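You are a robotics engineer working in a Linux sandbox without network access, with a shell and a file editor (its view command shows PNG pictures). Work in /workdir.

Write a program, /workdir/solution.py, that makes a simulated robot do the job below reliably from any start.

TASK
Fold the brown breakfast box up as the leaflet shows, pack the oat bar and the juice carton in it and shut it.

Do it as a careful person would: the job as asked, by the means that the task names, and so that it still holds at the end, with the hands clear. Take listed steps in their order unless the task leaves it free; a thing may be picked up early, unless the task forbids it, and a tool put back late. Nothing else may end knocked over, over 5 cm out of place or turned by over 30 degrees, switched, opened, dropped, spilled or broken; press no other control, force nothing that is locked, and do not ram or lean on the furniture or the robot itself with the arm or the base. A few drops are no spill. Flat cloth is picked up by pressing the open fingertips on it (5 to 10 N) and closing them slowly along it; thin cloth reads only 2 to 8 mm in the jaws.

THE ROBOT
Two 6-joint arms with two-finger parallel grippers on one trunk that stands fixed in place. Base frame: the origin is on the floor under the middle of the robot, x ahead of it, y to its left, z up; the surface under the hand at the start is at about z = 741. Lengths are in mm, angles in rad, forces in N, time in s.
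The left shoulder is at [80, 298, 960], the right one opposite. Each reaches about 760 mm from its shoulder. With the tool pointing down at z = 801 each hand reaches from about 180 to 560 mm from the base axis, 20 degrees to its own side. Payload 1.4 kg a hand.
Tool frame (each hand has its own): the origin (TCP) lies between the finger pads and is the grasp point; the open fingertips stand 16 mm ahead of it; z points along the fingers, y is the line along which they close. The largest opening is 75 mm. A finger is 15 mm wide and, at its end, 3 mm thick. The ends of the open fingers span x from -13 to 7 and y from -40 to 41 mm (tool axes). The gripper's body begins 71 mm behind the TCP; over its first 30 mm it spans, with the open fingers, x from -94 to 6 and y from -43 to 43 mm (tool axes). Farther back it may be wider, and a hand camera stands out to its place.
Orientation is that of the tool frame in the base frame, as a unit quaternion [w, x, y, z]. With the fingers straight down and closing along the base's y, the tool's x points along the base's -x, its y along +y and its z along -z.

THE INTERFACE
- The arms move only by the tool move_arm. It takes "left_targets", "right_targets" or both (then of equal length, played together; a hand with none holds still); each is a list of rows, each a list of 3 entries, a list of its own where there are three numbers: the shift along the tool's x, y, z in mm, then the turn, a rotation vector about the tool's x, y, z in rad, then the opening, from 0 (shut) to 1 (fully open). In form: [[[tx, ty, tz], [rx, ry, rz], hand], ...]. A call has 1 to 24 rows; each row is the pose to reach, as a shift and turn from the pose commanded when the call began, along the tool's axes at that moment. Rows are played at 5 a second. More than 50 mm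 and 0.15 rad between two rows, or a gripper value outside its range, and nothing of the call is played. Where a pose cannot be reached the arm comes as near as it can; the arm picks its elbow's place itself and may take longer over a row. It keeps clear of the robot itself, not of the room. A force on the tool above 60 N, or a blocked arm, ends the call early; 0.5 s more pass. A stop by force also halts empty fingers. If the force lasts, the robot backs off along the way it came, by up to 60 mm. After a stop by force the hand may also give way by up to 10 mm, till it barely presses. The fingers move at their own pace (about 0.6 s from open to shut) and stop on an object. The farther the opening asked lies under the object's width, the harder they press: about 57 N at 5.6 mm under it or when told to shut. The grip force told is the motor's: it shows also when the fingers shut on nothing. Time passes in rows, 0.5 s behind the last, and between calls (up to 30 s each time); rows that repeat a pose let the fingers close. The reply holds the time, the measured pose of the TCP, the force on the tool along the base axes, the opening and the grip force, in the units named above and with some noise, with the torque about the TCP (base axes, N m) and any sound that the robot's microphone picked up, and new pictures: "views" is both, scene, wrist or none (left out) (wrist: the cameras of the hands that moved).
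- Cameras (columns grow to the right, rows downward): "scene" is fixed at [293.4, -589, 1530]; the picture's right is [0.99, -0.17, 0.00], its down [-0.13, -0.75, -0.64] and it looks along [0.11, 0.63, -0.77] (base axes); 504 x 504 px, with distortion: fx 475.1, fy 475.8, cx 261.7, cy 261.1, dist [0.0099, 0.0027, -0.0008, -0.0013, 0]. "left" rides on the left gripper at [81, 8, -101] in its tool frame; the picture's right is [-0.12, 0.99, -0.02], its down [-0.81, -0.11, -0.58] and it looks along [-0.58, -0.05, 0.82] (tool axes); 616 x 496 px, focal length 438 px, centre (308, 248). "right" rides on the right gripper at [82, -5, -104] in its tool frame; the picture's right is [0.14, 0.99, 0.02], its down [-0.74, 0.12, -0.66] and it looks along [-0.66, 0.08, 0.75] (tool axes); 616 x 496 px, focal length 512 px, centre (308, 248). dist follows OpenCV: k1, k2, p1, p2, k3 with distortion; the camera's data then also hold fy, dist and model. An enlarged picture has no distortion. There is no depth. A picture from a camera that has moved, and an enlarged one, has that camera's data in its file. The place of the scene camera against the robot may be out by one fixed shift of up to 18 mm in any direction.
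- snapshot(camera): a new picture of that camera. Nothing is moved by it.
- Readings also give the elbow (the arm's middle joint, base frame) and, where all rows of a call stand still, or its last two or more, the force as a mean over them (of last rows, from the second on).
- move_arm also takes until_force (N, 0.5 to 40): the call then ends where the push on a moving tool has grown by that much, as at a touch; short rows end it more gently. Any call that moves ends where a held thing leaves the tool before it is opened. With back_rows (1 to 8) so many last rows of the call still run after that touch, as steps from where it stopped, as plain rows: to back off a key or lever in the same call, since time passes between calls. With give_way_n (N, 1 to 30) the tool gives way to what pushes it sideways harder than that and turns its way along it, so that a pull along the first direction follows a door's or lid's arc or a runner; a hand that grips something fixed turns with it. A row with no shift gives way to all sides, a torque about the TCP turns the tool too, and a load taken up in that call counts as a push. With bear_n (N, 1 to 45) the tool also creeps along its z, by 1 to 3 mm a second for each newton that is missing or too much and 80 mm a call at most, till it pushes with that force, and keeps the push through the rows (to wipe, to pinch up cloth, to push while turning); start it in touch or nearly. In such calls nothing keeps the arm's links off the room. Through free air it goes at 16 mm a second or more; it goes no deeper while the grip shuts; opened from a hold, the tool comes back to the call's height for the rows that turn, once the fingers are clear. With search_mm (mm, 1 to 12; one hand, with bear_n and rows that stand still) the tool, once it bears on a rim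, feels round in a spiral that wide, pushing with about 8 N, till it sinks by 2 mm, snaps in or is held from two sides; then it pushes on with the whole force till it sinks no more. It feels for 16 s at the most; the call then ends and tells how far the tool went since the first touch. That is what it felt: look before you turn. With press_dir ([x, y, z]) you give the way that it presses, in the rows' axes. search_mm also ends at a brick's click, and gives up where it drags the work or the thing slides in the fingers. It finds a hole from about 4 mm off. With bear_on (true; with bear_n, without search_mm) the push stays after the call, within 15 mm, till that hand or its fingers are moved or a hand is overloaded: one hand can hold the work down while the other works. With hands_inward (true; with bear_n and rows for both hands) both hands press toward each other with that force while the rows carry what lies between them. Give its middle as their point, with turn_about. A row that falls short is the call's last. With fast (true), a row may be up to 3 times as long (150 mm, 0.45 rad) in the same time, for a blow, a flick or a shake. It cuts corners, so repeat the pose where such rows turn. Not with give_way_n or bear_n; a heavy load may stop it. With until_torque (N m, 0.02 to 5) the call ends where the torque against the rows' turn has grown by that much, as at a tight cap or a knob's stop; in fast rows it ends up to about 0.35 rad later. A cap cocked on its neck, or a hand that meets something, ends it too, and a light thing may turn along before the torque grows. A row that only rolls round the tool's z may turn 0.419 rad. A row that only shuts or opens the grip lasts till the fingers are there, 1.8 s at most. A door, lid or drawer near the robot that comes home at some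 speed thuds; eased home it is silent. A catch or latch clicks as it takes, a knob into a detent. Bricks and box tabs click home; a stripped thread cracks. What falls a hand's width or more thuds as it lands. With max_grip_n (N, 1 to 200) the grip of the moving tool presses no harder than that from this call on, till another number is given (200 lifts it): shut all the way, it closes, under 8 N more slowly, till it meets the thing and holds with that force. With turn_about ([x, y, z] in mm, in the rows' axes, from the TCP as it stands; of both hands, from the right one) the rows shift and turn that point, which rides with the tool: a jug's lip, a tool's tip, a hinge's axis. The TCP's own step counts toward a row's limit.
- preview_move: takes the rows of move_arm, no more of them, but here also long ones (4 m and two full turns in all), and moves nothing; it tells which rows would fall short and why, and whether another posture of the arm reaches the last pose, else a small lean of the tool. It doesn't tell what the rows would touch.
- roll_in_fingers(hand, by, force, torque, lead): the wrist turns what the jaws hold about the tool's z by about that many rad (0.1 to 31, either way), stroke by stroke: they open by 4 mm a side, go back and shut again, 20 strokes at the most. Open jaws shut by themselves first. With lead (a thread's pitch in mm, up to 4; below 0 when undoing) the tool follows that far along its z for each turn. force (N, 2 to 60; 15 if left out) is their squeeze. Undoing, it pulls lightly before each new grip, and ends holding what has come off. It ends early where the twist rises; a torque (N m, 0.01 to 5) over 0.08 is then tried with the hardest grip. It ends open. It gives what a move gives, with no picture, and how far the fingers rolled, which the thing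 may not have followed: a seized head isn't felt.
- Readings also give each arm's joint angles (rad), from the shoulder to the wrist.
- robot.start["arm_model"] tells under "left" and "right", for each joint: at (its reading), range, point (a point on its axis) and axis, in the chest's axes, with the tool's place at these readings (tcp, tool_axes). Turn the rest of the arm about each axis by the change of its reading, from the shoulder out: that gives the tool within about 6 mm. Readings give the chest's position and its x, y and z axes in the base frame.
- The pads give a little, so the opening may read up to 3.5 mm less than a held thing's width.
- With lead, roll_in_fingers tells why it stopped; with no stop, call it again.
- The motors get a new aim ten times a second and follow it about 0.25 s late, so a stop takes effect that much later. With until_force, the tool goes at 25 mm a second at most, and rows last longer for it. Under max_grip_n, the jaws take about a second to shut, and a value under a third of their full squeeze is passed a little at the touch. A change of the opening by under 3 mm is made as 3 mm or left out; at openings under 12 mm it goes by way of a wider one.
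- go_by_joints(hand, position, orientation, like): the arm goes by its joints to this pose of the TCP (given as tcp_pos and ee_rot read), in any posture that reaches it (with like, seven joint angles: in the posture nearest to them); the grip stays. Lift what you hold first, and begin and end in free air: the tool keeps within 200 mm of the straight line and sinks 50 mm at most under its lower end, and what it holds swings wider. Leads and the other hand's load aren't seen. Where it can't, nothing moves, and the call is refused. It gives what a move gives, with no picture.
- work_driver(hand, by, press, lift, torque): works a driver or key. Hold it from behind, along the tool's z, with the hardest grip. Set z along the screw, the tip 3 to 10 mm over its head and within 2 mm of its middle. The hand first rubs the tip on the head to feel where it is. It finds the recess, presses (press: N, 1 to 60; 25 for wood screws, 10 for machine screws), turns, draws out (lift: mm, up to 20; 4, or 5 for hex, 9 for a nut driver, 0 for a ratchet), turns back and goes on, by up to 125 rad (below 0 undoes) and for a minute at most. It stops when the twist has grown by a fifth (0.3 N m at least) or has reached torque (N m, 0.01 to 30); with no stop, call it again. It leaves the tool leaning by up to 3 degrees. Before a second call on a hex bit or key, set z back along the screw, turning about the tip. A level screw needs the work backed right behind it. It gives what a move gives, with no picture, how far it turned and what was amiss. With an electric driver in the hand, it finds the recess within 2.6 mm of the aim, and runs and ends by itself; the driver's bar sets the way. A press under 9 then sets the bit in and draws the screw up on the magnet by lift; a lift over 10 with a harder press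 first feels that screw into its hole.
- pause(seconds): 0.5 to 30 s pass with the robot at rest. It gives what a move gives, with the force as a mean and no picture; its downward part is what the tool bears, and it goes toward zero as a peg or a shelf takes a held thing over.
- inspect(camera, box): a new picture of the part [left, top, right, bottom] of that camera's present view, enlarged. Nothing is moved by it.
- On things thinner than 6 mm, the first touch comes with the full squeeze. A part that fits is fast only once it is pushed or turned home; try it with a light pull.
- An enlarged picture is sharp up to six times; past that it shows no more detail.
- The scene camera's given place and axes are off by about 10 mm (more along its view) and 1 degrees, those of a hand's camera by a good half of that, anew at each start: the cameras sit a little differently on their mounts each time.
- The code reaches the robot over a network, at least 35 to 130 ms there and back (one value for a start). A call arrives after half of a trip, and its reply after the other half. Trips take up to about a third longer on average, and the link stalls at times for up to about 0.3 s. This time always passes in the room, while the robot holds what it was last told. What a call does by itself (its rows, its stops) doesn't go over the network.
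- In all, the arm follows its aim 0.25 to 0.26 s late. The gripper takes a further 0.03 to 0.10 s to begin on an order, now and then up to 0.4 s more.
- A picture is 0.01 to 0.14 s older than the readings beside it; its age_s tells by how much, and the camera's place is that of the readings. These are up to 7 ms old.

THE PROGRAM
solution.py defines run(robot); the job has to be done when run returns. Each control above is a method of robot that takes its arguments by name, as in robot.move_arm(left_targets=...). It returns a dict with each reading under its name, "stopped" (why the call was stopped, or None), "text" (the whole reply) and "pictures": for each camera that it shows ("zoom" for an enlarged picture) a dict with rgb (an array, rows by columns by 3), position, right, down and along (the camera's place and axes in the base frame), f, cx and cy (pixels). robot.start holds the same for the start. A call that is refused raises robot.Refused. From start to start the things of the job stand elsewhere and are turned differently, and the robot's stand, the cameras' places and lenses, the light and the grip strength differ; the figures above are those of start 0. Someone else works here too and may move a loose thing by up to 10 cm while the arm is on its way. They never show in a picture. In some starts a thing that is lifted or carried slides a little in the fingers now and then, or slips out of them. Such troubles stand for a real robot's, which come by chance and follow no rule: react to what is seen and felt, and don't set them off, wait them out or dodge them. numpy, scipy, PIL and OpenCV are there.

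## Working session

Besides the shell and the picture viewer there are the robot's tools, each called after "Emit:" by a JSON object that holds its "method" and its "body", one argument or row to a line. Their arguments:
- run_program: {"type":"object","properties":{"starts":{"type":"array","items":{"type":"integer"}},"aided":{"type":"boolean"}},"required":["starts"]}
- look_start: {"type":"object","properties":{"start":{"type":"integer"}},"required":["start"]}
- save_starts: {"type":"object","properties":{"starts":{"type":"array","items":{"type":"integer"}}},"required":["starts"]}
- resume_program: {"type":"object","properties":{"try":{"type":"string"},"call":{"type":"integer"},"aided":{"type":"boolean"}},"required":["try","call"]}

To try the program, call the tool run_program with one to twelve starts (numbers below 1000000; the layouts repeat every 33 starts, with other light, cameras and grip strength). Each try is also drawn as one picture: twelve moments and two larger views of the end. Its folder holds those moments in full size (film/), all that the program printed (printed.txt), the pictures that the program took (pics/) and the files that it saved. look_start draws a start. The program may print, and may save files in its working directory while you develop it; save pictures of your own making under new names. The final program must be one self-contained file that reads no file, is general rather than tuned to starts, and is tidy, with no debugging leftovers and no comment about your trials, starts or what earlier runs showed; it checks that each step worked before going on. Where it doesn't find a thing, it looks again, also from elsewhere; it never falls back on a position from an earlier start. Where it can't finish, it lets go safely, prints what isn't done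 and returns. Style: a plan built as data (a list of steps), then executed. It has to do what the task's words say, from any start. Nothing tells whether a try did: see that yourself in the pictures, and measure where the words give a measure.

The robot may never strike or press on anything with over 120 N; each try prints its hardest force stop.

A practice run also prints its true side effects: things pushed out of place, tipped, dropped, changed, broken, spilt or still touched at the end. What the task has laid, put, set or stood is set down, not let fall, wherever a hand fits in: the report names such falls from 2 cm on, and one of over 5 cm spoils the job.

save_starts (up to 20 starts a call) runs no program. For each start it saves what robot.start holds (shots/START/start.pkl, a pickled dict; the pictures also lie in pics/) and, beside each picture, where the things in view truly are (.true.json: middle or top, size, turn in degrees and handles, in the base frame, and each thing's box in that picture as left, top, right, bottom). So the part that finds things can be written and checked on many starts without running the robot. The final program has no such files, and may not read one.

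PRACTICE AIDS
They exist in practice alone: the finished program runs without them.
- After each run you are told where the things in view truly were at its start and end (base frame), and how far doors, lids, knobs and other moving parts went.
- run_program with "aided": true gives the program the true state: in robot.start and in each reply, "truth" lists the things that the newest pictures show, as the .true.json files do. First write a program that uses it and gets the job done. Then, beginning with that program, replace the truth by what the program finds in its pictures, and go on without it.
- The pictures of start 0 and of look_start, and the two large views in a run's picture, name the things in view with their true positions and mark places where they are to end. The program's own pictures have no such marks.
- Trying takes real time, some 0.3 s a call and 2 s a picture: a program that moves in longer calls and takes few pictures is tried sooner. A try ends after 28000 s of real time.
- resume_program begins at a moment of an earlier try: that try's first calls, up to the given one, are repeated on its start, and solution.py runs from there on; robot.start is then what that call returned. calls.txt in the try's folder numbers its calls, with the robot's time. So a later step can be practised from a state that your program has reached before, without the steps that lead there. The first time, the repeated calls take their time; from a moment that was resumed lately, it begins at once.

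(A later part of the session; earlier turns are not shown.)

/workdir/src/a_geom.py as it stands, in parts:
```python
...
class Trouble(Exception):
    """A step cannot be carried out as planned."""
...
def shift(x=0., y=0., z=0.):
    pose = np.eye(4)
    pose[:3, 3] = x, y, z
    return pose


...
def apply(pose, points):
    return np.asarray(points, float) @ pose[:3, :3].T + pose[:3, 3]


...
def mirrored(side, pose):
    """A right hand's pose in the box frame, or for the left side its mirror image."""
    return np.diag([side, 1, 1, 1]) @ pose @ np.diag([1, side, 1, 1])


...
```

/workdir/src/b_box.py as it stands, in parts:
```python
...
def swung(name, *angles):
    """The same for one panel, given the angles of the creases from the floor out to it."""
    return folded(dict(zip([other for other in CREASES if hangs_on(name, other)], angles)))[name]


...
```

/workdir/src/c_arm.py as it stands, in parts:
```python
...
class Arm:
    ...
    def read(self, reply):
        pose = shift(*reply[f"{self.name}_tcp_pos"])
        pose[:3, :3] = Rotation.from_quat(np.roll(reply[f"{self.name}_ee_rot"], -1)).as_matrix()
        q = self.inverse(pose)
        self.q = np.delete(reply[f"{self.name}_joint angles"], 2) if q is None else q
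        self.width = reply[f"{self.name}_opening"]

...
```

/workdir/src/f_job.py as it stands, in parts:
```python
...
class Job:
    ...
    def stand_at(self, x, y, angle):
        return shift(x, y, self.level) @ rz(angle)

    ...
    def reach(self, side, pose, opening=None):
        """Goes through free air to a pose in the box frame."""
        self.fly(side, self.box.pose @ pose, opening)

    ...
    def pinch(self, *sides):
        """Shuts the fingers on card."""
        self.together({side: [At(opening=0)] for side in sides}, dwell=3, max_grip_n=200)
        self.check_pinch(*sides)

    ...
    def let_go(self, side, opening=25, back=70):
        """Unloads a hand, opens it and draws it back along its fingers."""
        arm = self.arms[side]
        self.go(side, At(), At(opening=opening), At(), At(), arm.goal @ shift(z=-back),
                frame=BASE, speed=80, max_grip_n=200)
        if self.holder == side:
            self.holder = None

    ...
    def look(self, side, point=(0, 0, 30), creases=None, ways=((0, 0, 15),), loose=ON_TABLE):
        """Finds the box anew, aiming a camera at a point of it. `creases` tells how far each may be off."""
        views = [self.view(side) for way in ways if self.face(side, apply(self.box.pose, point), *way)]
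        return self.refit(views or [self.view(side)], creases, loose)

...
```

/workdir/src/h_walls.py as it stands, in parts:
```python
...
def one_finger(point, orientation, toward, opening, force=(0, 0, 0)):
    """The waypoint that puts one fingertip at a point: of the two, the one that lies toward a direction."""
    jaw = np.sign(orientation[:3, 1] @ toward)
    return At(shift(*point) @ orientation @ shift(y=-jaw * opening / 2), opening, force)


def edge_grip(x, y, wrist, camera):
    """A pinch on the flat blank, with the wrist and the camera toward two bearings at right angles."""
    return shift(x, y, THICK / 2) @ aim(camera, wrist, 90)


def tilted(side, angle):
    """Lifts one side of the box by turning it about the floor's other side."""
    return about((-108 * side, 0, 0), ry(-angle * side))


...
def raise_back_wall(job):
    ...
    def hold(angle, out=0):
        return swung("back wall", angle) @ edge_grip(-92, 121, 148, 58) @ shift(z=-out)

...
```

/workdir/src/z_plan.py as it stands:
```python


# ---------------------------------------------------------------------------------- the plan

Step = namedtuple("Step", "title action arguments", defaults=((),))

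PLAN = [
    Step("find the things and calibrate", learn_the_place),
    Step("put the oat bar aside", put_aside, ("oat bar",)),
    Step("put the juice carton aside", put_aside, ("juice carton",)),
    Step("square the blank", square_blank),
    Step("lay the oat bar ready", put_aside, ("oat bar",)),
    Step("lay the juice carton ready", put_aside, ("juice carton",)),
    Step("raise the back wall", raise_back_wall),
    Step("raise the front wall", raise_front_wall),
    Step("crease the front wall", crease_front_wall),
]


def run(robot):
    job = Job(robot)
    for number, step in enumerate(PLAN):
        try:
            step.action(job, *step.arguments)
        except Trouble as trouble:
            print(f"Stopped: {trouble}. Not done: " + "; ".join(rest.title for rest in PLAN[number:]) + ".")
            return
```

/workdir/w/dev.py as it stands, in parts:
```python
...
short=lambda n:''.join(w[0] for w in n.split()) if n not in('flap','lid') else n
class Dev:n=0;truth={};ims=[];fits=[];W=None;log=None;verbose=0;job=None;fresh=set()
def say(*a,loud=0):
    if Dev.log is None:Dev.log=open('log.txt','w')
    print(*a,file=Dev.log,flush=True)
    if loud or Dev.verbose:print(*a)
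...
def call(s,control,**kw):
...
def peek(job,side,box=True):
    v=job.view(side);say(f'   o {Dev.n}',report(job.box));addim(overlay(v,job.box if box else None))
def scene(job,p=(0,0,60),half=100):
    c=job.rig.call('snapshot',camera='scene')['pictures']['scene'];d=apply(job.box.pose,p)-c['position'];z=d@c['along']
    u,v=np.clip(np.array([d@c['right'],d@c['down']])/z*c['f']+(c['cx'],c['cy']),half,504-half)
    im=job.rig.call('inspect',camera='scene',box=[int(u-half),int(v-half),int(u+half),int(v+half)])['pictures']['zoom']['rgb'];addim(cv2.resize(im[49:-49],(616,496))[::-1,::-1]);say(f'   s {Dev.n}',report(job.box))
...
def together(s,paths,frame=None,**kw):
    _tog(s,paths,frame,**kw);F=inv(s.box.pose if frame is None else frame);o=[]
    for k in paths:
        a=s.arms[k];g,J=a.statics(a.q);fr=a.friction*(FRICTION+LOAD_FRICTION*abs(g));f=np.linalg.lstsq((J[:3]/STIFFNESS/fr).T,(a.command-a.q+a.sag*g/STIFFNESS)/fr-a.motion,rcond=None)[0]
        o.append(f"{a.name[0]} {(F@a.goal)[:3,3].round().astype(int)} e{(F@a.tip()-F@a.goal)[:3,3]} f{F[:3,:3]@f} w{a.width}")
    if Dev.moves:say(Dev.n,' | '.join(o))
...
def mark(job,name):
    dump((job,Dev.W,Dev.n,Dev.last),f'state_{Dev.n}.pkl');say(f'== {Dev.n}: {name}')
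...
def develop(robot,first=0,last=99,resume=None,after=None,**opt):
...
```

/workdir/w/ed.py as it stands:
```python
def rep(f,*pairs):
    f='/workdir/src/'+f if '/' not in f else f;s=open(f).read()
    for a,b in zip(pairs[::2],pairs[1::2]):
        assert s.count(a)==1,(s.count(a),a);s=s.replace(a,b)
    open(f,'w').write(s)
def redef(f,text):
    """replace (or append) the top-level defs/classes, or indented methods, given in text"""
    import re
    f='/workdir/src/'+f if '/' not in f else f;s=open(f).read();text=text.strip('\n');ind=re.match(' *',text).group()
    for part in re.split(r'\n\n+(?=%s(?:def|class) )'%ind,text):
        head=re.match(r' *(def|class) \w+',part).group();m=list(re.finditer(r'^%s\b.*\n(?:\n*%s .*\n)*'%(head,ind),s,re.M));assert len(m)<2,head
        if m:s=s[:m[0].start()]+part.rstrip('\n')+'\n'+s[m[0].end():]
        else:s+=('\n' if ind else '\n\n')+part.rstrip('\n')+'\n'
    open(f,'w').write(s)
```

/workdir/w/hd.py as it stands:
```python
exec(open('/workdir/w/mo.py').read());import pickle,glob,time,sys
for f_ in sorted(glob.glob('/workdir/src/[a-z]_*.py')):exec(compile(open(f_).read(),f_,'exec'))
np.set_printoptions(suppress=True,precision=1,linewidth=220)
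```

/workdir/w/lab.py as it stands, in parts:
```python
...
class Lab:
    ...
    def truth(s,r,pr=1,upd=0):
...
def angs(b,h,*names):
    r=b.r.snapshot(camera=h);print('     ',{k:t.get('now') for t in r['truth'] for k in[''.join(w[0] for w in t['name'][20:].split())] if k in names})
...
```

```bash
cd /workdir && cat > src/i_sides.py <<'E'


# ------------------------------------------------------------------- the ears and side walls

ENDS = {1: "back", -1: "front"}
# For the right hand, with the ear at 0, 45, 100 and 145 degrees: camera's side, way of the lean, lean.
EAR_AIMS = {1: [(-115, -14, 54), (-115, -8, 49), (-130, -30, 47), (-135, -60, 42)],
            -1: [(-150, -75, 22), (-135, -37, 42), (-130, -20, 42), (-130, -10, 42)]}


def fold_ear(job, side, end):
    """Sweeps an ear far into the box with the shut fingers, so that it springs back to about square."""
    def at(angle, out=47, up=20):
        point = apply(swung(ear, angles[wall], angle), (side * (105 + out), end * (66.5 + up), -2.5))
        way = [np.interp(angle, (0, 45, 100, 145), column) for column in zip(*EAR_AIMS[end])]
        return shift(*point) @ mirrored(side, aim(*way))

    wall, ear, angles = f"{ENDS[end]} wall", f"{NAMES[side]} {ENDS[end]} ear", job.box.angles
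    start = angles[ear]
    if end > 0:
        approach = [at(start, 100, 70), at(start - 20, 95, 30), at(start - 30)]
    else:
        approach = [at(start - 35, 55, 100), at(start - 35, 55)]
    job.reach(side, approach[0], 0)
    job.go(side, *approach)
    job.go(side, *map(at, np.linspace(start - 10, 147, 9)), speed=70)
    job.rig.call("pause", seconds=10)
    job.go(side, *map(at, np.linspace(130, 55, 5)), shift(45 * side, 0, 65) @ at(55), speed=80)
    angles[ear] = 83
    job.look(side, (80 * side, 0, 30), {ear: 8, "front wall": 3, "back wall": 3})


def side_wall_finger(side, x, y, z, lean, back, opening, force=(0, 0, 0)):
    """A waypoint for the finger that faces the middle of the box, given as for the right hand."""
    at = one_finger((x, y, z), ry(lean) @ rx(back) @ aim(-90), -X, opening)
    return At(mirrored(side, at.pose), opening, np.multiply(force, (side, 1, 1)))


def roll_side_wall(job, side):
    """Scoops a side wall up, rolls its inner part over the ears and draws it in between the fingers."""
    def under(x, z, lean):
        return side_wall_finger(side, x, 0, z, lean, 25, 0)

    def on_wall(outer, inner, lean, opening, push):
        fold = swung("right inner wall", outer, inner / 2, inner / 2)
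        return side_wall_finger(side, *apply(fold, (230, 15, -1.5)), lean, 38, opening, push * fold[:3, 2])

    held = inv(job.box.pose) @ job.arms[-side].goal
    job.reach(side, under(275, 60, 45).pose, 0)
    job.together({-side: [tilted(side, 7) @ held], side: [At(), under(268, 10, 52)]})
    job.go(side, under(232, 10, 52), speed=60)
    job.together({-side: [At(held, force=-6 * Z)], side: [under(225, 30, 55)]}, speed=60)
    job.go(side, *itertools.starmap(on_wall, [(20, 35, 58, 0, .5), (40, 30, 58, 0, 1), (60, 20, 55, 0, 1),
                                              (78, 12, 52, 0, 1), (90, 10, 50, 0, 1.5)]), speed=80)
    peek(job, side)
    job.go(side, *itertools.starmap(on_wall, [(90, 30, 42, 0, 1.5), (90, 50, 30, 20, 1.5), (90, 70, 15, 50, 2),
                                              (90, 90, 10, 75, 2), (90, 105, 8, 70, 2), (90, 120, 4, 64, 2),
                                              (90, 135, 0, 58, 2)]),
           side_wall_finger(side, 68, 15, 26, 0, 38, 54, -2 * Z), speed=60)
    job.go(side, *[side_wall_finger(side, x, 15, 27, 0, 38, opening)
                   for x, opening in ((69, 42), (79, 32), (89, 22), (96, 14))], dwell=1)
    job.go(side, side_wall_finger(side, 104, 15, 28, 0, 38, 0), dwell=3)
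    name = NAMES[side]
    job.box.angles.update({f"{name} {part}": 90 for part in ("outer wall", "wall top", "inner wall", "front ear", "back ear")})
    seat_tabs(job, side)


def seat_tabs(job, side):
    """Presses the wall's top down with the palm while the fingers guide the tabs to their slots."""
    def at(z, opening, down=0):
        return side_wall_finger(side, 104.5 - opening / 2, 24, z, 0, 46, opening, -down * Z)

    clicks = job.rig.clicks
    job.go(side, At(opening=14), At(), at(32, 14), at(21, 14), at(21, 14, 15), speed=25)
    job.go(side, at(21, 0, 15), dwell=3, max_grip_n=200)
    job.go(side, at(21, 0, 15), dwell=3, max_grip_n=4)
    job.go(side, at(21, 18, 20), dwell=3, max_grip_n=200)
    job.go(side, at(21, 24), at(110, 24))
    job.look(side, (60 * side, 0, 30), {"front wall": 3, "back wall": 3})
    if job.rig.clicks < clicks + 2:
        raise Trouble("the tabs did not click")


def hold_side_wall(job, side, x, y, angle):
    """Takes the box over by a finished side wall and sets it at a place."""
    grip = shift(105 * side, 0, 35) @ rx(30) @ aim(-90)
    job.reach(side, grip @ shift(z=-70), 30)
    job.go(side, grip)
    job.pinch(side)
    if job.holder == -side:
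        job.let_go(-side, 30, 90)
    job.holder, job.box.pose = side, job.stand_at(x, y, angle)
    job.go(side, At(grip, force=-4 * Z), speed=40)
    job.look(-side, (-70 * side, 0, 30), {"front wall": 3, "back wall": 3, "left front ear": 5, "left back ear": 8})
E
cat > /tmp/e.py <<'E'
exec(open('/workdir/w/ed.py').read())
rep('z_plan.py',''']


def run''','''    Step("fold the right back ear in", fold_ear, (1, 1)),
    Step("fold the right front ear in", fold_ear, (1, -1)),
    Step("roll the right side wall over its ears", roll_side_wall, (1,)),
    Step("take the box by its right wall", hold_side_wall, (1, 425, 0, -90)),
    Step("fold the left back ear in", fold_ear, (-1, 1)),
    Step("fold the left front ear in", fold_ear, (-1, -1)),
    Step("roll the left side wall over its ears", roll_side_wall, (-1,)),
]


def run''')
rep('h_walls.py','edge_grip(-92, 121,','edge_grip(-93, 123,')
E
python /tmp/e.py;  cat > solution.py <<'E'
exec(open('/workdir/w/dev.py').read())
def run(robot):develop(robot,first=9,resume=('073',211),keep=1,items=0)
E
timeout 500 python w/dry.py | cut -c1-150 | grep -v '#'
```

```text
== 211: 9 fold the right back ear in
  gap 214 r ['fold_ear:26'] rbe:-8f49@0.5 rw:-8L6@1.0
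  gap 216 r ['fold_ear:28'] rbe:-8f49@0.5 rw:-8L6@0.0
== 218: 10 fold the right front ear in
  gap 221 r ['fold_ear:26'] fw:4f58@1.0 rfe:-7f34@0.2 rbe:-1f58@1.0 rw:5L3@1.0
  gap 223 r ['fold_ear:28'] rbe:-1f49@0.1
== 225: 11 roll the right side wall over its ears
  gap 227 l ['roll_side_wall:50'] bw:-1f4@0.5 lid:3f10@0.1 lbe:-10f58@0.2 lw:-5f41@0.1
  gap 228 r ['roll_side_wall:51'] riw:4f2@0.8
  gap 229 l ['roll_side_wall:52'] bw:-4f10@0.8 lbe:-5f49@0.2 lw:4cam@1.0
   o 231 
  gap 232 r ['roll_side_wall:56'] rfe:7f18@1.0
  gap 233 r ['roll_side_wall:60'] rfe:-5f23@0.3 rbe:-5f23@0.3
  gap 234 r ['roll_side_wall:62'] rfe:-3f28@0.1 rbe:-3f23@0.2
  gap 235 r ['seat_tabs:74'] rfe:4f28@0.6 rbe:4f23@0.3 row:0f34@0.3 rwt:0f41@0.3 riw:1f2@1.0
  gap 236 r ['seat_tabs:75'] rfe:-2f23@0.1 rbe:-3f2@0.1 row:-4f49@0.1 rwt:-5f49@0.1 riw:-6f28@0.1
  gap 237 r ['seat_tabs:76'] rfe:-2f23@0.1 rbe:-3f2@0.1 row:-4f49@0.1 rwt:-5f49@0.1 riw:-6f28@0.1
  gap 238 r ['seat_tabs:77'] f:6f2@0.4 fw:6f78@0.4 rfe:6f18@0.4 rbe:6f2@0.4 row:5f49@0.1 rwt:3f78@0.4 riw:3f2@0.4
  gap 239 r ['seat_tabs:78'] f:6f2@0.1 fw:7f78@0.1 row:5f41@0.6 rwt:6f49@0.6 riw:6f2@0.1
== 241: 12 take the box by its right wall
  gap 243 r ['hold_side_wall:88'] flap:1L3@1.0
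  gap 244 r ['hold_side_wall:89'] flap:1L3@0.1 rfe:-3f18@0.1 rbe:-3f4@0.1 row:-4f10@0.1 rwt:-6f41@0.1 riw:-6f34@0.1
  gap 245 l ['hold_side_wall:91'] bw:-4f14@0.1 lid:4f14@0.2 lbe:-6f58@0.2 lw:2f34@0.2
  gap 246 r ['hold_side_wall:93'] lid:-16L6@0.4 flap:-37L3@0.2 rfe:-4f10@0.8 rbe:-4f18@0.8 row:-8f41@0.4 rwt:-8f41@0.8 riw:-8f41@0.8 rw:-16L6@0.4
== 249: 13 fold the left back ear in
  gap 252 l ['fold_ear:26'] lbe:-4f18@0.2 lw:-7L6@1.0
  gap 254 l ['fold_ear:28'] lbe:5f49@0.6 lw:-7L6@0.0
== 256: 14 fold the left front ear in
  gap 259 l ['fold_ear:26'] f:6f2@0.8 fw:3f58@1.0 lfe:-7f34@0.2 lbe:-2f58@1.0 low:6f2@0.8 lw:-5L3@1.0
  gap 261 l ['fold_ear:28'] f:6f2@0.2 lbe:-1f49@0.1 low:6f2@0.3 lw:2L3@0.1
== 263: 15 roll the left side wall over its ears
  gap 265 r ['roll_side_wall:50'] flap:6L3@0.2 rfe:-5f23@0.2 rbe:-2f4@0.2 row:-7f34@0.3 rwt:-8f41@0.2 riw:-8f41@0.2
  gap 266 l ['roll_side_wall:51'] liw:4f2@1.0
  gap 267 r ['roll_side_wall:52'] flap:6L3@0.2 rfe:-4f23@0.5 rbe:-2f2@0.5 row:-5f41@1.0 rwt:-8f41@0.5 riw:-8f41@0.5
   o 269 
  gap 271 l ['roll_side_wall:60'] lfe:-4f18@0.3 lbe:-5f23@0.3
  gap 272 l ['roll_side_wall:62'] lfe:-2f28@0.1 lbe:-4f23@0.2
  gap 273 l ['seat_tabs:74'] fw:5f78@1.0 lfe:3f18@1.0 lbe:3f2@1.0 low:0f34@0.3 lwt:1f41@0.3 liw:-0f2@1.0
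  gap 274 l ['seat_tabs:75'] fw:6f78@0.1 lfe:-4f18@0.1 lbe:-4f10@0.1 low:-3f49@0.1 lwt:-6f49@0.1 liw:-7f34@0.1
  gap 275 l ['seat_tabs:76'] fw:6f78@0.1 lfe:-4f18@0.1 lbe:-4f10@0.1 low:-3f49@0.1 lwt:-6f49@0.1 liw:-7f34@0.1
  gap 276 l ['seat_tabs:77'] f:6f2@0.4 fw:4f78@0.4 lfe:5f18@0.4 lbe:5f2@0.4 low:6f49@0.1 lwt:2f78@0.4 liw:1f2@0.4
  gap 277 l ['seat_tabs:78'] f:7f2@0.1 fw:4f78@0.1 low:6f41@0.6 lwt:5f78@0.1 liw:4f2@0.1
== 279: end
done 9s
```

```bash
cd /workdir && sed -i 's/grip = shift(105 \* side, 0, 35) @ rx(30)/grip = shift(105 * side, -5, 35) @ rx(39)/' src/i_sides.py
```

```text
(no output)
```

Emit:
{"method": "resume_program", "body": {
  "try": "073_start6",
  "call": 211,
  "aided": true
}}

```text
start 6: the program ran to its end; ended at 604 s after 30 calls; force stops 0; side effects: togo back is still touched; togo left back ear is still touched; picture: runs/074_start6/film.png
truly, at the start (base frame, mm): brown breakfast box middle [405.0, 51.0, 734.0], turned -86.0 degrees; oat bar middle [398.0, 422.0, 742.0], turned -111.0 degrees; brown breakfast box inside top [409.0, 51.0, 735.0], turned -86.0 degrees; juice carton middle [639.0, -189.0, 748.0], turned -176.0 degrees; brown breakfast box left front ear middle [297.0, 179.0, 734.0], turned to -0.0 degrees (shut 90.0, open 0.0); brown breakfast box left outer wall middle [396.0, 194.0, 734.0], turned to 0.0 degrees (shut 90.0, open 0.0); brown breakfast box left wall top middle [393.0, 231.0, 734.0], turned to 0.0 degrees (shut 90.0, open 0.0); brown breakfast box left inner wall middle [391.0, 269.0, 734.0], turned to 0.0 degrees (shut 90.0, open 0.0); brown breakfast box front wall middle [304.0, 45.0, 734.0], turned to 0.0 degrees (shut 90.0, open 0.0); brown breakfast box left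 back ear middle [496.0, 192.0, 734.0], turned to 0.0 degrees (shut 90.0, open 0.0); brown breakfast box back wall middle [506.0, 57.0, 734.0], turned to -0.0 degrees (shut 90.0, open 0.0); brown breakfast box right inner wall middle [418.0, -167.0, 734.0], turned to 0.0 degrees (shut 90.0, open 0.0); brown breakfast box right front ear middle [314.0, -90.0, 734.0], turned to -0.0 degrees (shut 90.0, open 0.0); brown breakfast box right outer wall middle [414.0, -92.0, 734.0], turned to 0.0 degrees (shut 90.0, open 0.0); brown breakfast box right wall top middle [416.0, -130.0, 734.0], turned to 0.0 degrees (shut 90.0, open 0.0); brown breakfast box left lid wing middle [598.0, 186.0, 734.0], turned to 0.0 degrees (shut 90.0, open 0.0)
truly, at the end (base frame, mm): brown breakfast box middle [485.0, -17.0, 738.0], turned -86.0 degrees; oat bar middle [594.0, 334.0, 742.0], turned -176.0 degrees; brown breakfast box inside top [489.0, -17.0, 739.0], turned -86.0 degrees; juice carton middle [591.0, -341.0, 748.0], turned -94.0 degrees; brown breakfast box left back ear middle [540.0, 124.0, 766.0], turned to -1.2 degrees (shut 90.0, open 0.0); brown breakfast box left lid wing middle [539.0, 115.0, 868.0], turned to 0.0 degrees (shut 90.0, open 0.0); brown breakfast box left outer wall middle [474.0, 125.0, 734.0], turned to 2.0 degrees (shut 90.0, open 0.0); brown breakfast box back wall middle [550.0, -11.0, 772.0], turned to 91.8 degrees (shut 90.0, open 0.0); brown breakfast box left wall top middle [471.0, 163.0, 734.0], turned to 1.1 degrees (shut 90.0, open 0.0); brown breakfast box lid middle [548.0, -8.0, 871.0], turned to -1.3 degrees (shut 90.0, open 0.0); brown breakfast box right inner wall middle [494.0, -135.0, 816.0], turned to 71.0 degrees (shut 90.0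, open 0.0); brown breakfast box left inner wall middle [468.0, 200.0, 736.0], turned to 1.2 degrees (shut 90.0, open 0.0); brown breakfast box right front ear middle [457.0, -125.0, 774.0], turned to 87.7 degrees (shut 90.0, open 0.0); brown breakfast box right wall top middle [497.0, -166.0, 800.0], turned to 33.4 degrees (shut 90.0, open 0.0); brown breakfast box left front ear middle [389.0, 104.0, 767.0], turned to -43.1 degrees (shut 90.0, open 0.0); brown breakfast box right lid wing middle [558.0, -130.0, 877.0], turned to -1.4 degrees (shut 90.0, open 0.0)
truly, parts that move: brown breakfast box left front ear turns from 90 (shut) to 0 (open) degrees: -0 at the start, -76.1 to 1.4 on the way, -43.1 at the end; brown breakfast box left outer wall turns from 90 (shut) to 0 (open) degrees: 0 at the start, -0.4 to 2.1 on the way, 2 at the end; brown breakfast box left wall top turns from 90 (shut) to 0 (open) degrees: 0 at the start, 0 to 4.5 on the way, 1.1 at the end; brown breakfast box left inner wall turns from 90 (shut) to 0 (open) degrees: 0 at the start, 0 to 3.2 on the way, 1.2 at the end; brown breakfast box front wall turns from 90 (shut) to 0 (open) degrees: 0 at the start, -2.1 to 161.8 on the way, 90.5 at the end; brown breakfast box left back ear turns from 90 (shut) to 0 (open) degrees: 0 at the start, -1.4 to 0.6 on the way, -1.2 at the end; brown breakfast box back wall turns from 90 (shut) to 0 (open) degrees: -0 at the start, -0 to 94.9 on the way, 91.8 at the end; brown breakfast box right inner wall turns from 90 (shut) to 0 (open) degrees: 0 at the start, 0 to 128 on the way, 71 at the end
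TROUBLE 241 the tabs did not click ['roll_side_wall:65', 'seat_tabs:81']
```

```bash
cd /workdir; w/lg
```

```text
074_start6
== 211: 9 fold the right back ear in
213 r [151 75 22] e[-5.6 0.7 6.7] f[1.7 0.7 1.4] w0.0
214 r [68 36 20] e[7.5 -4. -7. ] f[-4. 4.3 -5.4] w0.0
216 r [180 29 84] e[1.4 3.4 1.1] f[-0.2 -1.2 -0.2] w0.0
 # 218 0.98/280 moved [-4.6 -2.7 0.5] -0.5 ERR [0.3 -0.6 -0.1] -0.2 rbe=84
== 218: 10 fold the right front ear in
220 r [112 -118 29] e[2.2 -7.4 -5.5] f[0.1 0.4 0.8] w0.0
221 r [68 -35 17] e[1.6 4.9 -1.1] f[-0.1 -0.8 0.5] w0.0
223 r [180 -28 81] e[0.3 4. 2. ] f[0.5 -1.3 0.3] w0.0
 # 225 0.99/271 moved [1.4 -0.7 -0. ] -0.3 ERR [0.7 -0.4 0.9] -0.2 fw=98(91) rfe=83(86) rbe=84(128)
== 225: 11 roll the right side wall over its ears
227 l [-98 67 57] e[-1. 4.3 4.4] f[0.9 0.5 -0.1] w2.4 | r [268 0 10] e[-1.1 -5. -5. ] f[0.1 0.3 0.7] w0.0
228 r [232 0 10] e[-1.3 -1.9 -0.9] f[0.3 0.3 0.4] w0.0
229 l [-92 67 55] e[-2.5 3.1 -0.6] f[0.9 -0.3 -6.3] w2.4 | r [225 0 30] e[2.3 -1.5 -5.5] f[-0.3 -0.1 1.1] w0.0
230 r [103 15 123] e[-2.1 -0.7 2.9] f[-1.4 0.5 -0.8] w0.0
 o 231 ERR [2.5 -4.4 0.9] -2.1 row=-0(84) rwt=0(17) riw=0(9)
232 r [95 15 26] e[-3. -2.4 -2.3] f[0.7 -0.4 -1.2] w54.0
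233 r [103 15 27] e[-3.7 -2.5 -2.6] f[0.8 -0.4 1.1] w15.4
234 r [104 15 28] e[-1.1 -2.9 -4. ] f[0.5 -0.8 1.7] w8.4
235 r [104 24 21] e[-5.4 -4.2 2.5] f[0.5 2.2 -16.7] w14.3
236 r [104 24 21] e[-3.8 -4.8 1.9] f[0.2 2.8 -17.5] w8.6
237 r [104 24 21] e[-3.8 -4.8 1.9] f[0.2 2.8 -17.5] w8.6
238 r [104 24 21] e[-5.8 -5.8 -0.2] f[0.7 2. -21.6] w17.6
239 r [104 24 110] e[-8. 7.5 13.4] f[0.4 1.4 -2.9] w23.5
 # 241 0.70/172 moved [2.4 5.1 0.1] 2.3 ERR [2.4 2. -3. ] 0.7 t2 rfe=90(88) rbe=90 row=90 rwt=90(33) riw=90(71)
TROUBLE 241 the tabs did not click ['roll_side_wall:65', 'seat_tabs:81']
```

View /workdir/w/m.png

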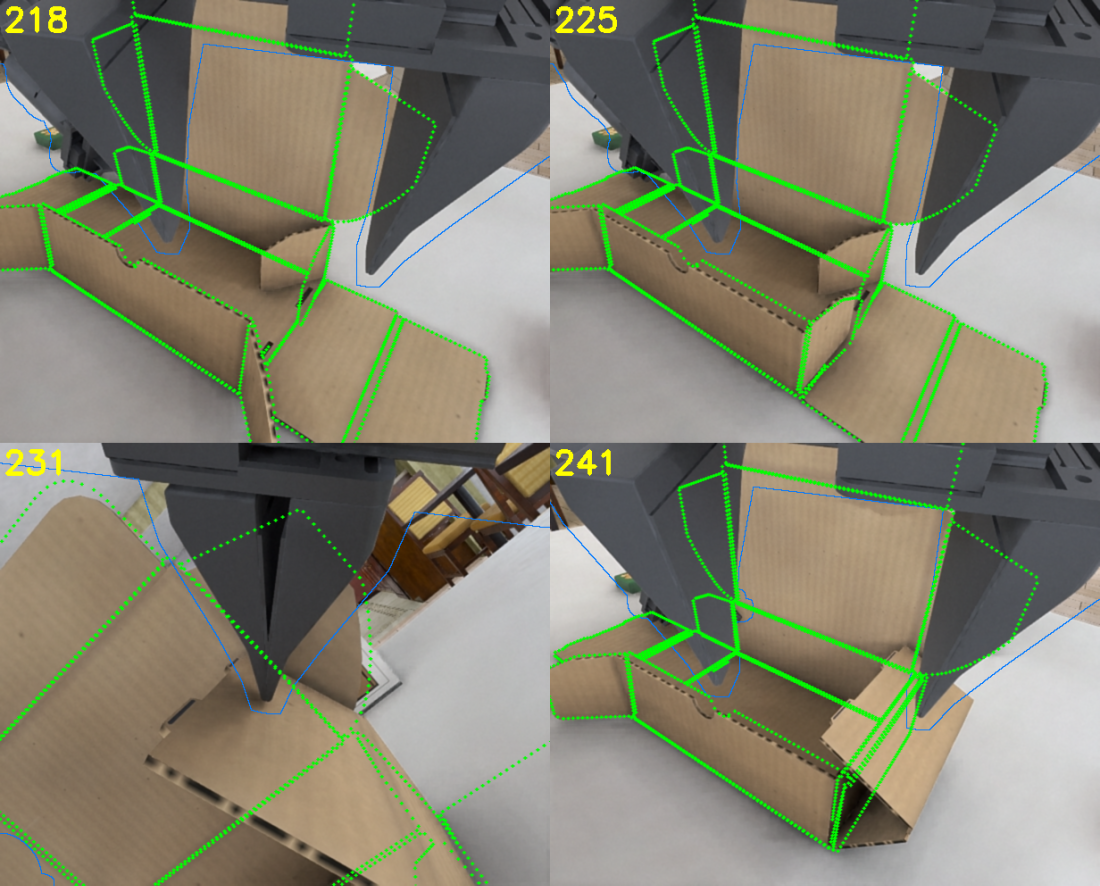

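```bash
cd /workdir && cat > /tmp/e.py <<'E'
exec(open('/workdir/w/ed.py').read())
rep('i_sides.py','{-side: [At(held, force=-6 * Z)]','{-side: [At(tilted(side, -1) @ held, force=-6 * Z)]','    peek(job, side)\n','',
'''    start = angles[ear]
''','''    if job.holder < 0 and abs(angles["back wall"] - 89.5) > 1:
        held = inv(job.box.pose) @ job.arms[-1].goal
        job.go(-1, At(swung("back wall", 89.5 - angles["back wall"]) @ held, force=-2 * Z))
        angles["back wall"] = 89.5
    start = angles[ear]
''','    seat_tabs(job, side)\n','    mark(job, "tabs")\n    seat_tabs(job, side)\n')
redef('i_sides.py','''
def seat_tabs(job, side):
    """Presses the wall's top down with the palm while the fingers guide the tabs to their slots."""
    def at(z, opening, down=0):
        return At(mirrored(side, shift(104.5, 24, z) @ rx(46) @ aim(-90)), opening, -down * Z)

    clicks = job.rig.clicks
    job.go(side, At(opening=15), At(), at(32, 15), at(21, 15), at(21, 15, 12), speed=25)
    for opening in (10.5, 9.5, 8.5, 7.5, 6.5, 5):
        angs(job, side)
        job.go(side, at(21, opening, 12), dwell=5)
        angs(job, side)
        if job.rig.clicks >= clicks + 2:
            break
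        job.go(side, at(23, opening), at(23, 15), At(), At(), at(21, 15, 12))
    job.go(side, at(21, None), at(21, 24), At(), at(110, 24), speed=80)
    job.look(side, (60 * side, 0, 30), {"front wall": 3, "back wall": 3})
    if job.rig.clicks < clicks + 2:
        raise Trouble("the tabs did not click")
''')
rep('/workdir/w/dev.py','def scene(','''def angs(job,side,names=None):
    job.rig.call('snapshot',camera=NAMES[side]);n=NAMES[side][0]
    say('    ',*[f"{short(k)}={t['now']}" for k,t in sorted(Dev.truth.items()) if 'now' in t and short(k) in (names or ('bw','fw',n+'ow',n+'wt',n+'iw'))])
def scene(''')
E
python /tmp/e.py
```

```text
(no output)
```

Emit:
{"method": "resume_program", "body": {
  "try": "073_start6",
  "call": 211,
  "aided": true
}}

```text
start 6: the program ran to its end; ended at 623 s after 49 calls; force stops 0; side effects: togo back is still touched; togo left back ear is still touched; togo right inner is still touched; picture: runs/075_start6/film.png
truly, at the start (base frame, mm): brown breakfast box middle [405.0, 51.0, 734.0], turned -86.0 degrees; oat bar middle [398.0, 422.0, 742.0], turned -111.0 degrees; brown breakfast box inside top [409.0, 51.0, 735.0], turned -86.0 degrees; juice carton middle [639.0, -189.0, 748.0], turned -176.0 degrees; brown breakfast box left front ear middle [297.0, 179.0, 734.0], turned to -0.0 degrees (shut 90.0, open 0.0); brown breakfast box left outer wall middle [396.0, 194.0, 734.0], turned to 0.0 degrees (shut 90.0, open 0.0); brown breakfast box left wall top middle [393.0, 231.0, 734.0], turned to 0.0 degrees (shut 90.0, open 0.0); brown breakfast box left inner wall middle [391.0, 269.0, 734.0], turned to 0.0 degrees (shut 90.0, open 0.0); brown breakfast box front wall middle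 [304.0, 45.0, 734.0], turned to 0.0 degrees (shut 90.0, open 0.0); brown breakfast box left back ear middle [496.0, 192.0, 734.0], turned to 0.0 degrees (shut 90.0, open 0.0); brown breakfast box back wall middle [506.0, 57.0, 734.0], turned to -0.0 degrees (shut 90.0, open 0.0); brown breakfast box right inner wall middle [418.0, -167.0, 734.0], turned to 0.0 degrees (shut 90.0, open 0.0); brown breakfast box right front ear middle [314.0, -90.0, 734.0], turned to -0.0 degrees (shut 90.0, open 0.0); brown breakfast box right outer wall middle [414.0, -92.0, 734.0], turned to 0.0 degrees (shut 90.0, open 0.0); brown breakfast box right wall top middle [416.0, -130.0, 734.0], turned to 0.0 degrees (shut 90.0, open 0.0); brown breakfast box left lid wing middle [598.0, 186.0, 734.0], turned to 0.0 degrees (shut 90.0, open 0.0)
truly, at the end (base frame, mm): brown breakfast box middle [479.0, -14.0, 734.0], turned -88.0 degrees; oat bar middle [594.0, 334.0, 742.0], turned -176.0 degrees; brown breakfast box inside top [483.0, -14.0, 736.0], turned -88.0 degrees; juice carton middle [591.0, -341.0, 748.0], turned -94.0 degrees; brown breakfast box right inner wall middle [484.0, -137.0, 830.0], turned to -22.0 degrees (shut 90.0, open 0.0); brown breakfast box left back ear middle [540.0, 123.0, 767.0], turned to 0.8 degrees (shut 90.0, open 0.0); brown breakfast box right lid wing middle [555.0, -134.0, 869.0], turned to -1.3 degrees (shut 90.0, open 0.0); brown breakfast box right wall top middle [485.0, -154.0, 797.0], turned to 76.5 degrees (shut 90.0, open 0.0); brown breakfast box left lid wing middle [544.0, 112.0, 869.0], turned to 0.0 degrees (shut 90.0, open 0.0); brown breakfast box right back ear middle [521.0, -119.0, 768.0], turned to 87.1 degrees (shut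 90.0, open 0.0); brown breakfast box right outer wall middle [484.0, -139.0, 764.0], turned to 60.7 degrees (shut 90.0, open 0.0); brown breakfast box left outer wall middle [473.0, 129.0, 734.0], turned to 0.3 degrees (shut 90.0, open 0.0); brown breakfast box right front ear middle [446.0, -122.0, 768.0], turned to 86.6 degrees (shut 90.0, open 0.0); brown breakfast box back wall middle [546.0, -11.0, 769.0], turned to 88.7 degrees (shut 90.0, open 0.0); brown breakfast box left wall top middle [472.0, 166.0, 734.0], turned to 1.1 degrees (shut 90.0, open 0.0); brown breakfast box lid middle [549.0, -11.0, 868.0], turned to -0.3 degrees (shut 90.0, open 0.0)
truly, parts that move: brown breakfast box left front ear turns from 90 (shut) to 0 (open) degrees: -0 at the start, -43.1 to -0 on the way, -43.1 at the end; brown breakfast box left outer wall turns from 90 (shut) to 0 (open) degrees: 0 at the start, 0 to 2.1 on the way, 0.3 at the end; brown breakfast box left wall top turns from 90 (shut) to 0 (open) degrees: 0 at the start, 0 to 4.5 on the way, 1.1 at the end; brown breakfast box left inner wall turns from 90 (shut) to 0 (open) degrees: 0 at the start, 0 to 1.6 on the way, 1.3 at the end; brown breakfast box front wall turns from 90 (shut) to 0 (open) degrees: 0 at the start, 0 to 96.7 on the way, 88.2 at the end; brown breakfast box left back ear turns from 90 (shut) to 0 (open) degrees: 0 at the start, -3.2 to 0.8 on the way, 0.8 at the end; brown breakfast box back wall turns from 90 (shut) to 0 (open) degrees: -0 at the start, -0 to 94.4 on the way, 88.7 at the end; brown breakfast box right inner wall turns from 90 (shut) to 0 (open) degrees: 0 at the start, -49.1 to 7.6 on the way, -22 at the end
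TROUBLE 260 a move was stopped: stopped in row 11 (right hand): the held thing left the tool; the commanded pose is now the measured one ['roll_side_wall:69', 'seat_tabs:86', 'go:47']
```

```bash
cd /workdir; w/lg
```

```text
075_start6
== 211: 9 fold the right back ear in
212 l [-94 68 55] e[1.6 1.9 -3.2] f[-0.7 0. -1.3] w2.4
214 r [151 76 21] e[-6.7 -9.1 -2.5] f[2. 0.6 2. ] w0.0
215 r [68 38 22] e[-5.9 -7.1 -2.3] f[0.6 1.2 -0.7] w0.0
217 r [180 30 87] e[2. 3.5 -0.6] f[-0.6 -0.7 -0.6] w0.0
 # 219 0.98/277 moved [-0.4 -0.2 0.3] -0.3 ERR [0.6 -0.9 0.8] -0.1 rbe=83(85)
== 219: 10 fold the right front ear in
221 r [112 -118 29] e[1.8 -8.8 -4.5] f[0.1 0.6 1.1] w0.0
222 r [68 -35 17] e[3. 5.5 -1.4] f[-0.6 -0.7 0.2] w0.0
224 r [180 -28 81] e[2. 5.5 1.4] f[-0.7 -0.6 -1.1] w0.0
 # 226 0.99/270 moved [-1.1 -0.8 -0. ] -0.5 ERR [0.5 -0.3 0.7] -0.2 fw=98(91) rfe=83(84)
== 226: 11 roll the right side wall over its ears
228 l [-100 68 57] e[-0.8 0.2 3.4] f[1.5 2. -0. ] w2.4 | r [268 0 10] e[-0.1 -6.7 -6.5] f[-0.3 1.5 0.7] w0.0
229 r [232 0 10] e[-1.4 -1.6 0.2] f[0.1 0.7 0.1] w0.0
230 l [-92 68 55] e[-0.4 1.1 -0.8] f[0.2 -0.3 -6.5] w2.4 | r [225 0 30] e[1.6 -2.6 -2.7] f[-0.3 0.2 0.9] w0.0
231 r [103 15 123] e[-3.5 -2.6 -0.4] f[-0.7 0.1 -0.6] w0.0
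232 r [95 15 26] e[33.8 6.3 16.1] f[-5.7 6.4 -13.7] w55.6
233 r [103 15 27] e[26.2 7.2 21.2] f[-5.2 12.3 -19.7] w43.5
234 r [104 15 28] e[24.6 7.1 21.1] f[-5. 12.6 -20.1] w41.6
== 234: tabs
235 r [104 24 21] e[21.8 -3.1 24.2] f[-4.1 16.7 -31.3] w36.2
 bw=84.5 fw=88.2 riw=-49.1 row=47.7 rwt=134.4
237 r [104 24 21] e[21.8 -2.8 24.3] f[-4.1 16.6 -31.3] w36.2
 bw=84.5 fw=88.2 riw=-48.7 row=47.7 rwt=134.1
239 r [104 24 21] e[22.6 -2.3 24.4] f[-4.2 16. -30.5] w36.2
 bw=84.4 fw=88.2 riw=-48.3 row=47.6 rwt=133.8
241 r [104 24 21] e[23.6 -2.2 24.3] f[-4.3 15.5 -29.9] w36.2
 bw=84.4 fw=88.2 riw=-48.2 row=47.6 rwt=133.8
243 r [104 24 21] e[21.9 -1.5 24.7] f[-4.2 16.8 -31.6] w35.9
 bw=84.3 fw=88.2 riw=-48.2 row=47.6 rwt=134.0
245 r [104 24 21] e[22. -1.5 24.5] f[-4.2 16.7 -31.5] w35.9
 bw=84.3 fw=88.2 riw=-48.2 row=47.6 rwt=134.0
247 r [104 24 21] e[21.5 -0.1 25.2] f[-4.2 16.2 -30.9] w35.9
 bw=84.3 fw=88.2 riw=-47.9 row=47.4 rwt=134.0
249 r [104 24 21] e[21.6 0. 25.2] f[-4.2 16.1 -30.8] w35.9
 bw=84.3 fw=88.2 riw=-47.9 row=47.4 rwt=134.0
251 r [104 24 21] e[22.5 -0.2 24.6] f[-4.3 15.7 -30.4] w36.2
 bw=84.3 fw=88.2 riw=-47.8 row=47.3 rwt=133.9
253 r [104 24 21] e[22.3 -0.4 24.4] f[-4.3 15.9 -30.6] w36.2
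 bw=84.3 fw=88.2 riw=-47.7 row=47.3 rwt=133.9
255 r [104 24 21] e[20.4 1. 25.8] f[-4.2 16.5 -31.4] w36.2
 bw=84.2 fw=88.2 riw=-47.2 row=46.8 rwt=133.9
257 r [104 24 21] e[20.7 1. 25.5] f[-4.2 16.2 -31.1] w36.5
 bw=84.2 fw=88.2 riw=-47.0 row=46.7 rwt=133.9
259 r [104 24 21] e[21.5 1.6 25.6] f[-4.3 15.5 -30.2] w36.5
 !! 260 ['stopped in row 11 (right hand): the held thing left the tool; the commanded pose is now the measured one'] stopped in row 11 (right hand): the held thing left the tool; the command
TROUBLE 260 a move was stopped: stopped in row 11 (right hand): the held thing left the tool; the commanded pose is now the measured one ['roll_side_wall:69', 'seat_tabs:86', 'go:47']
```

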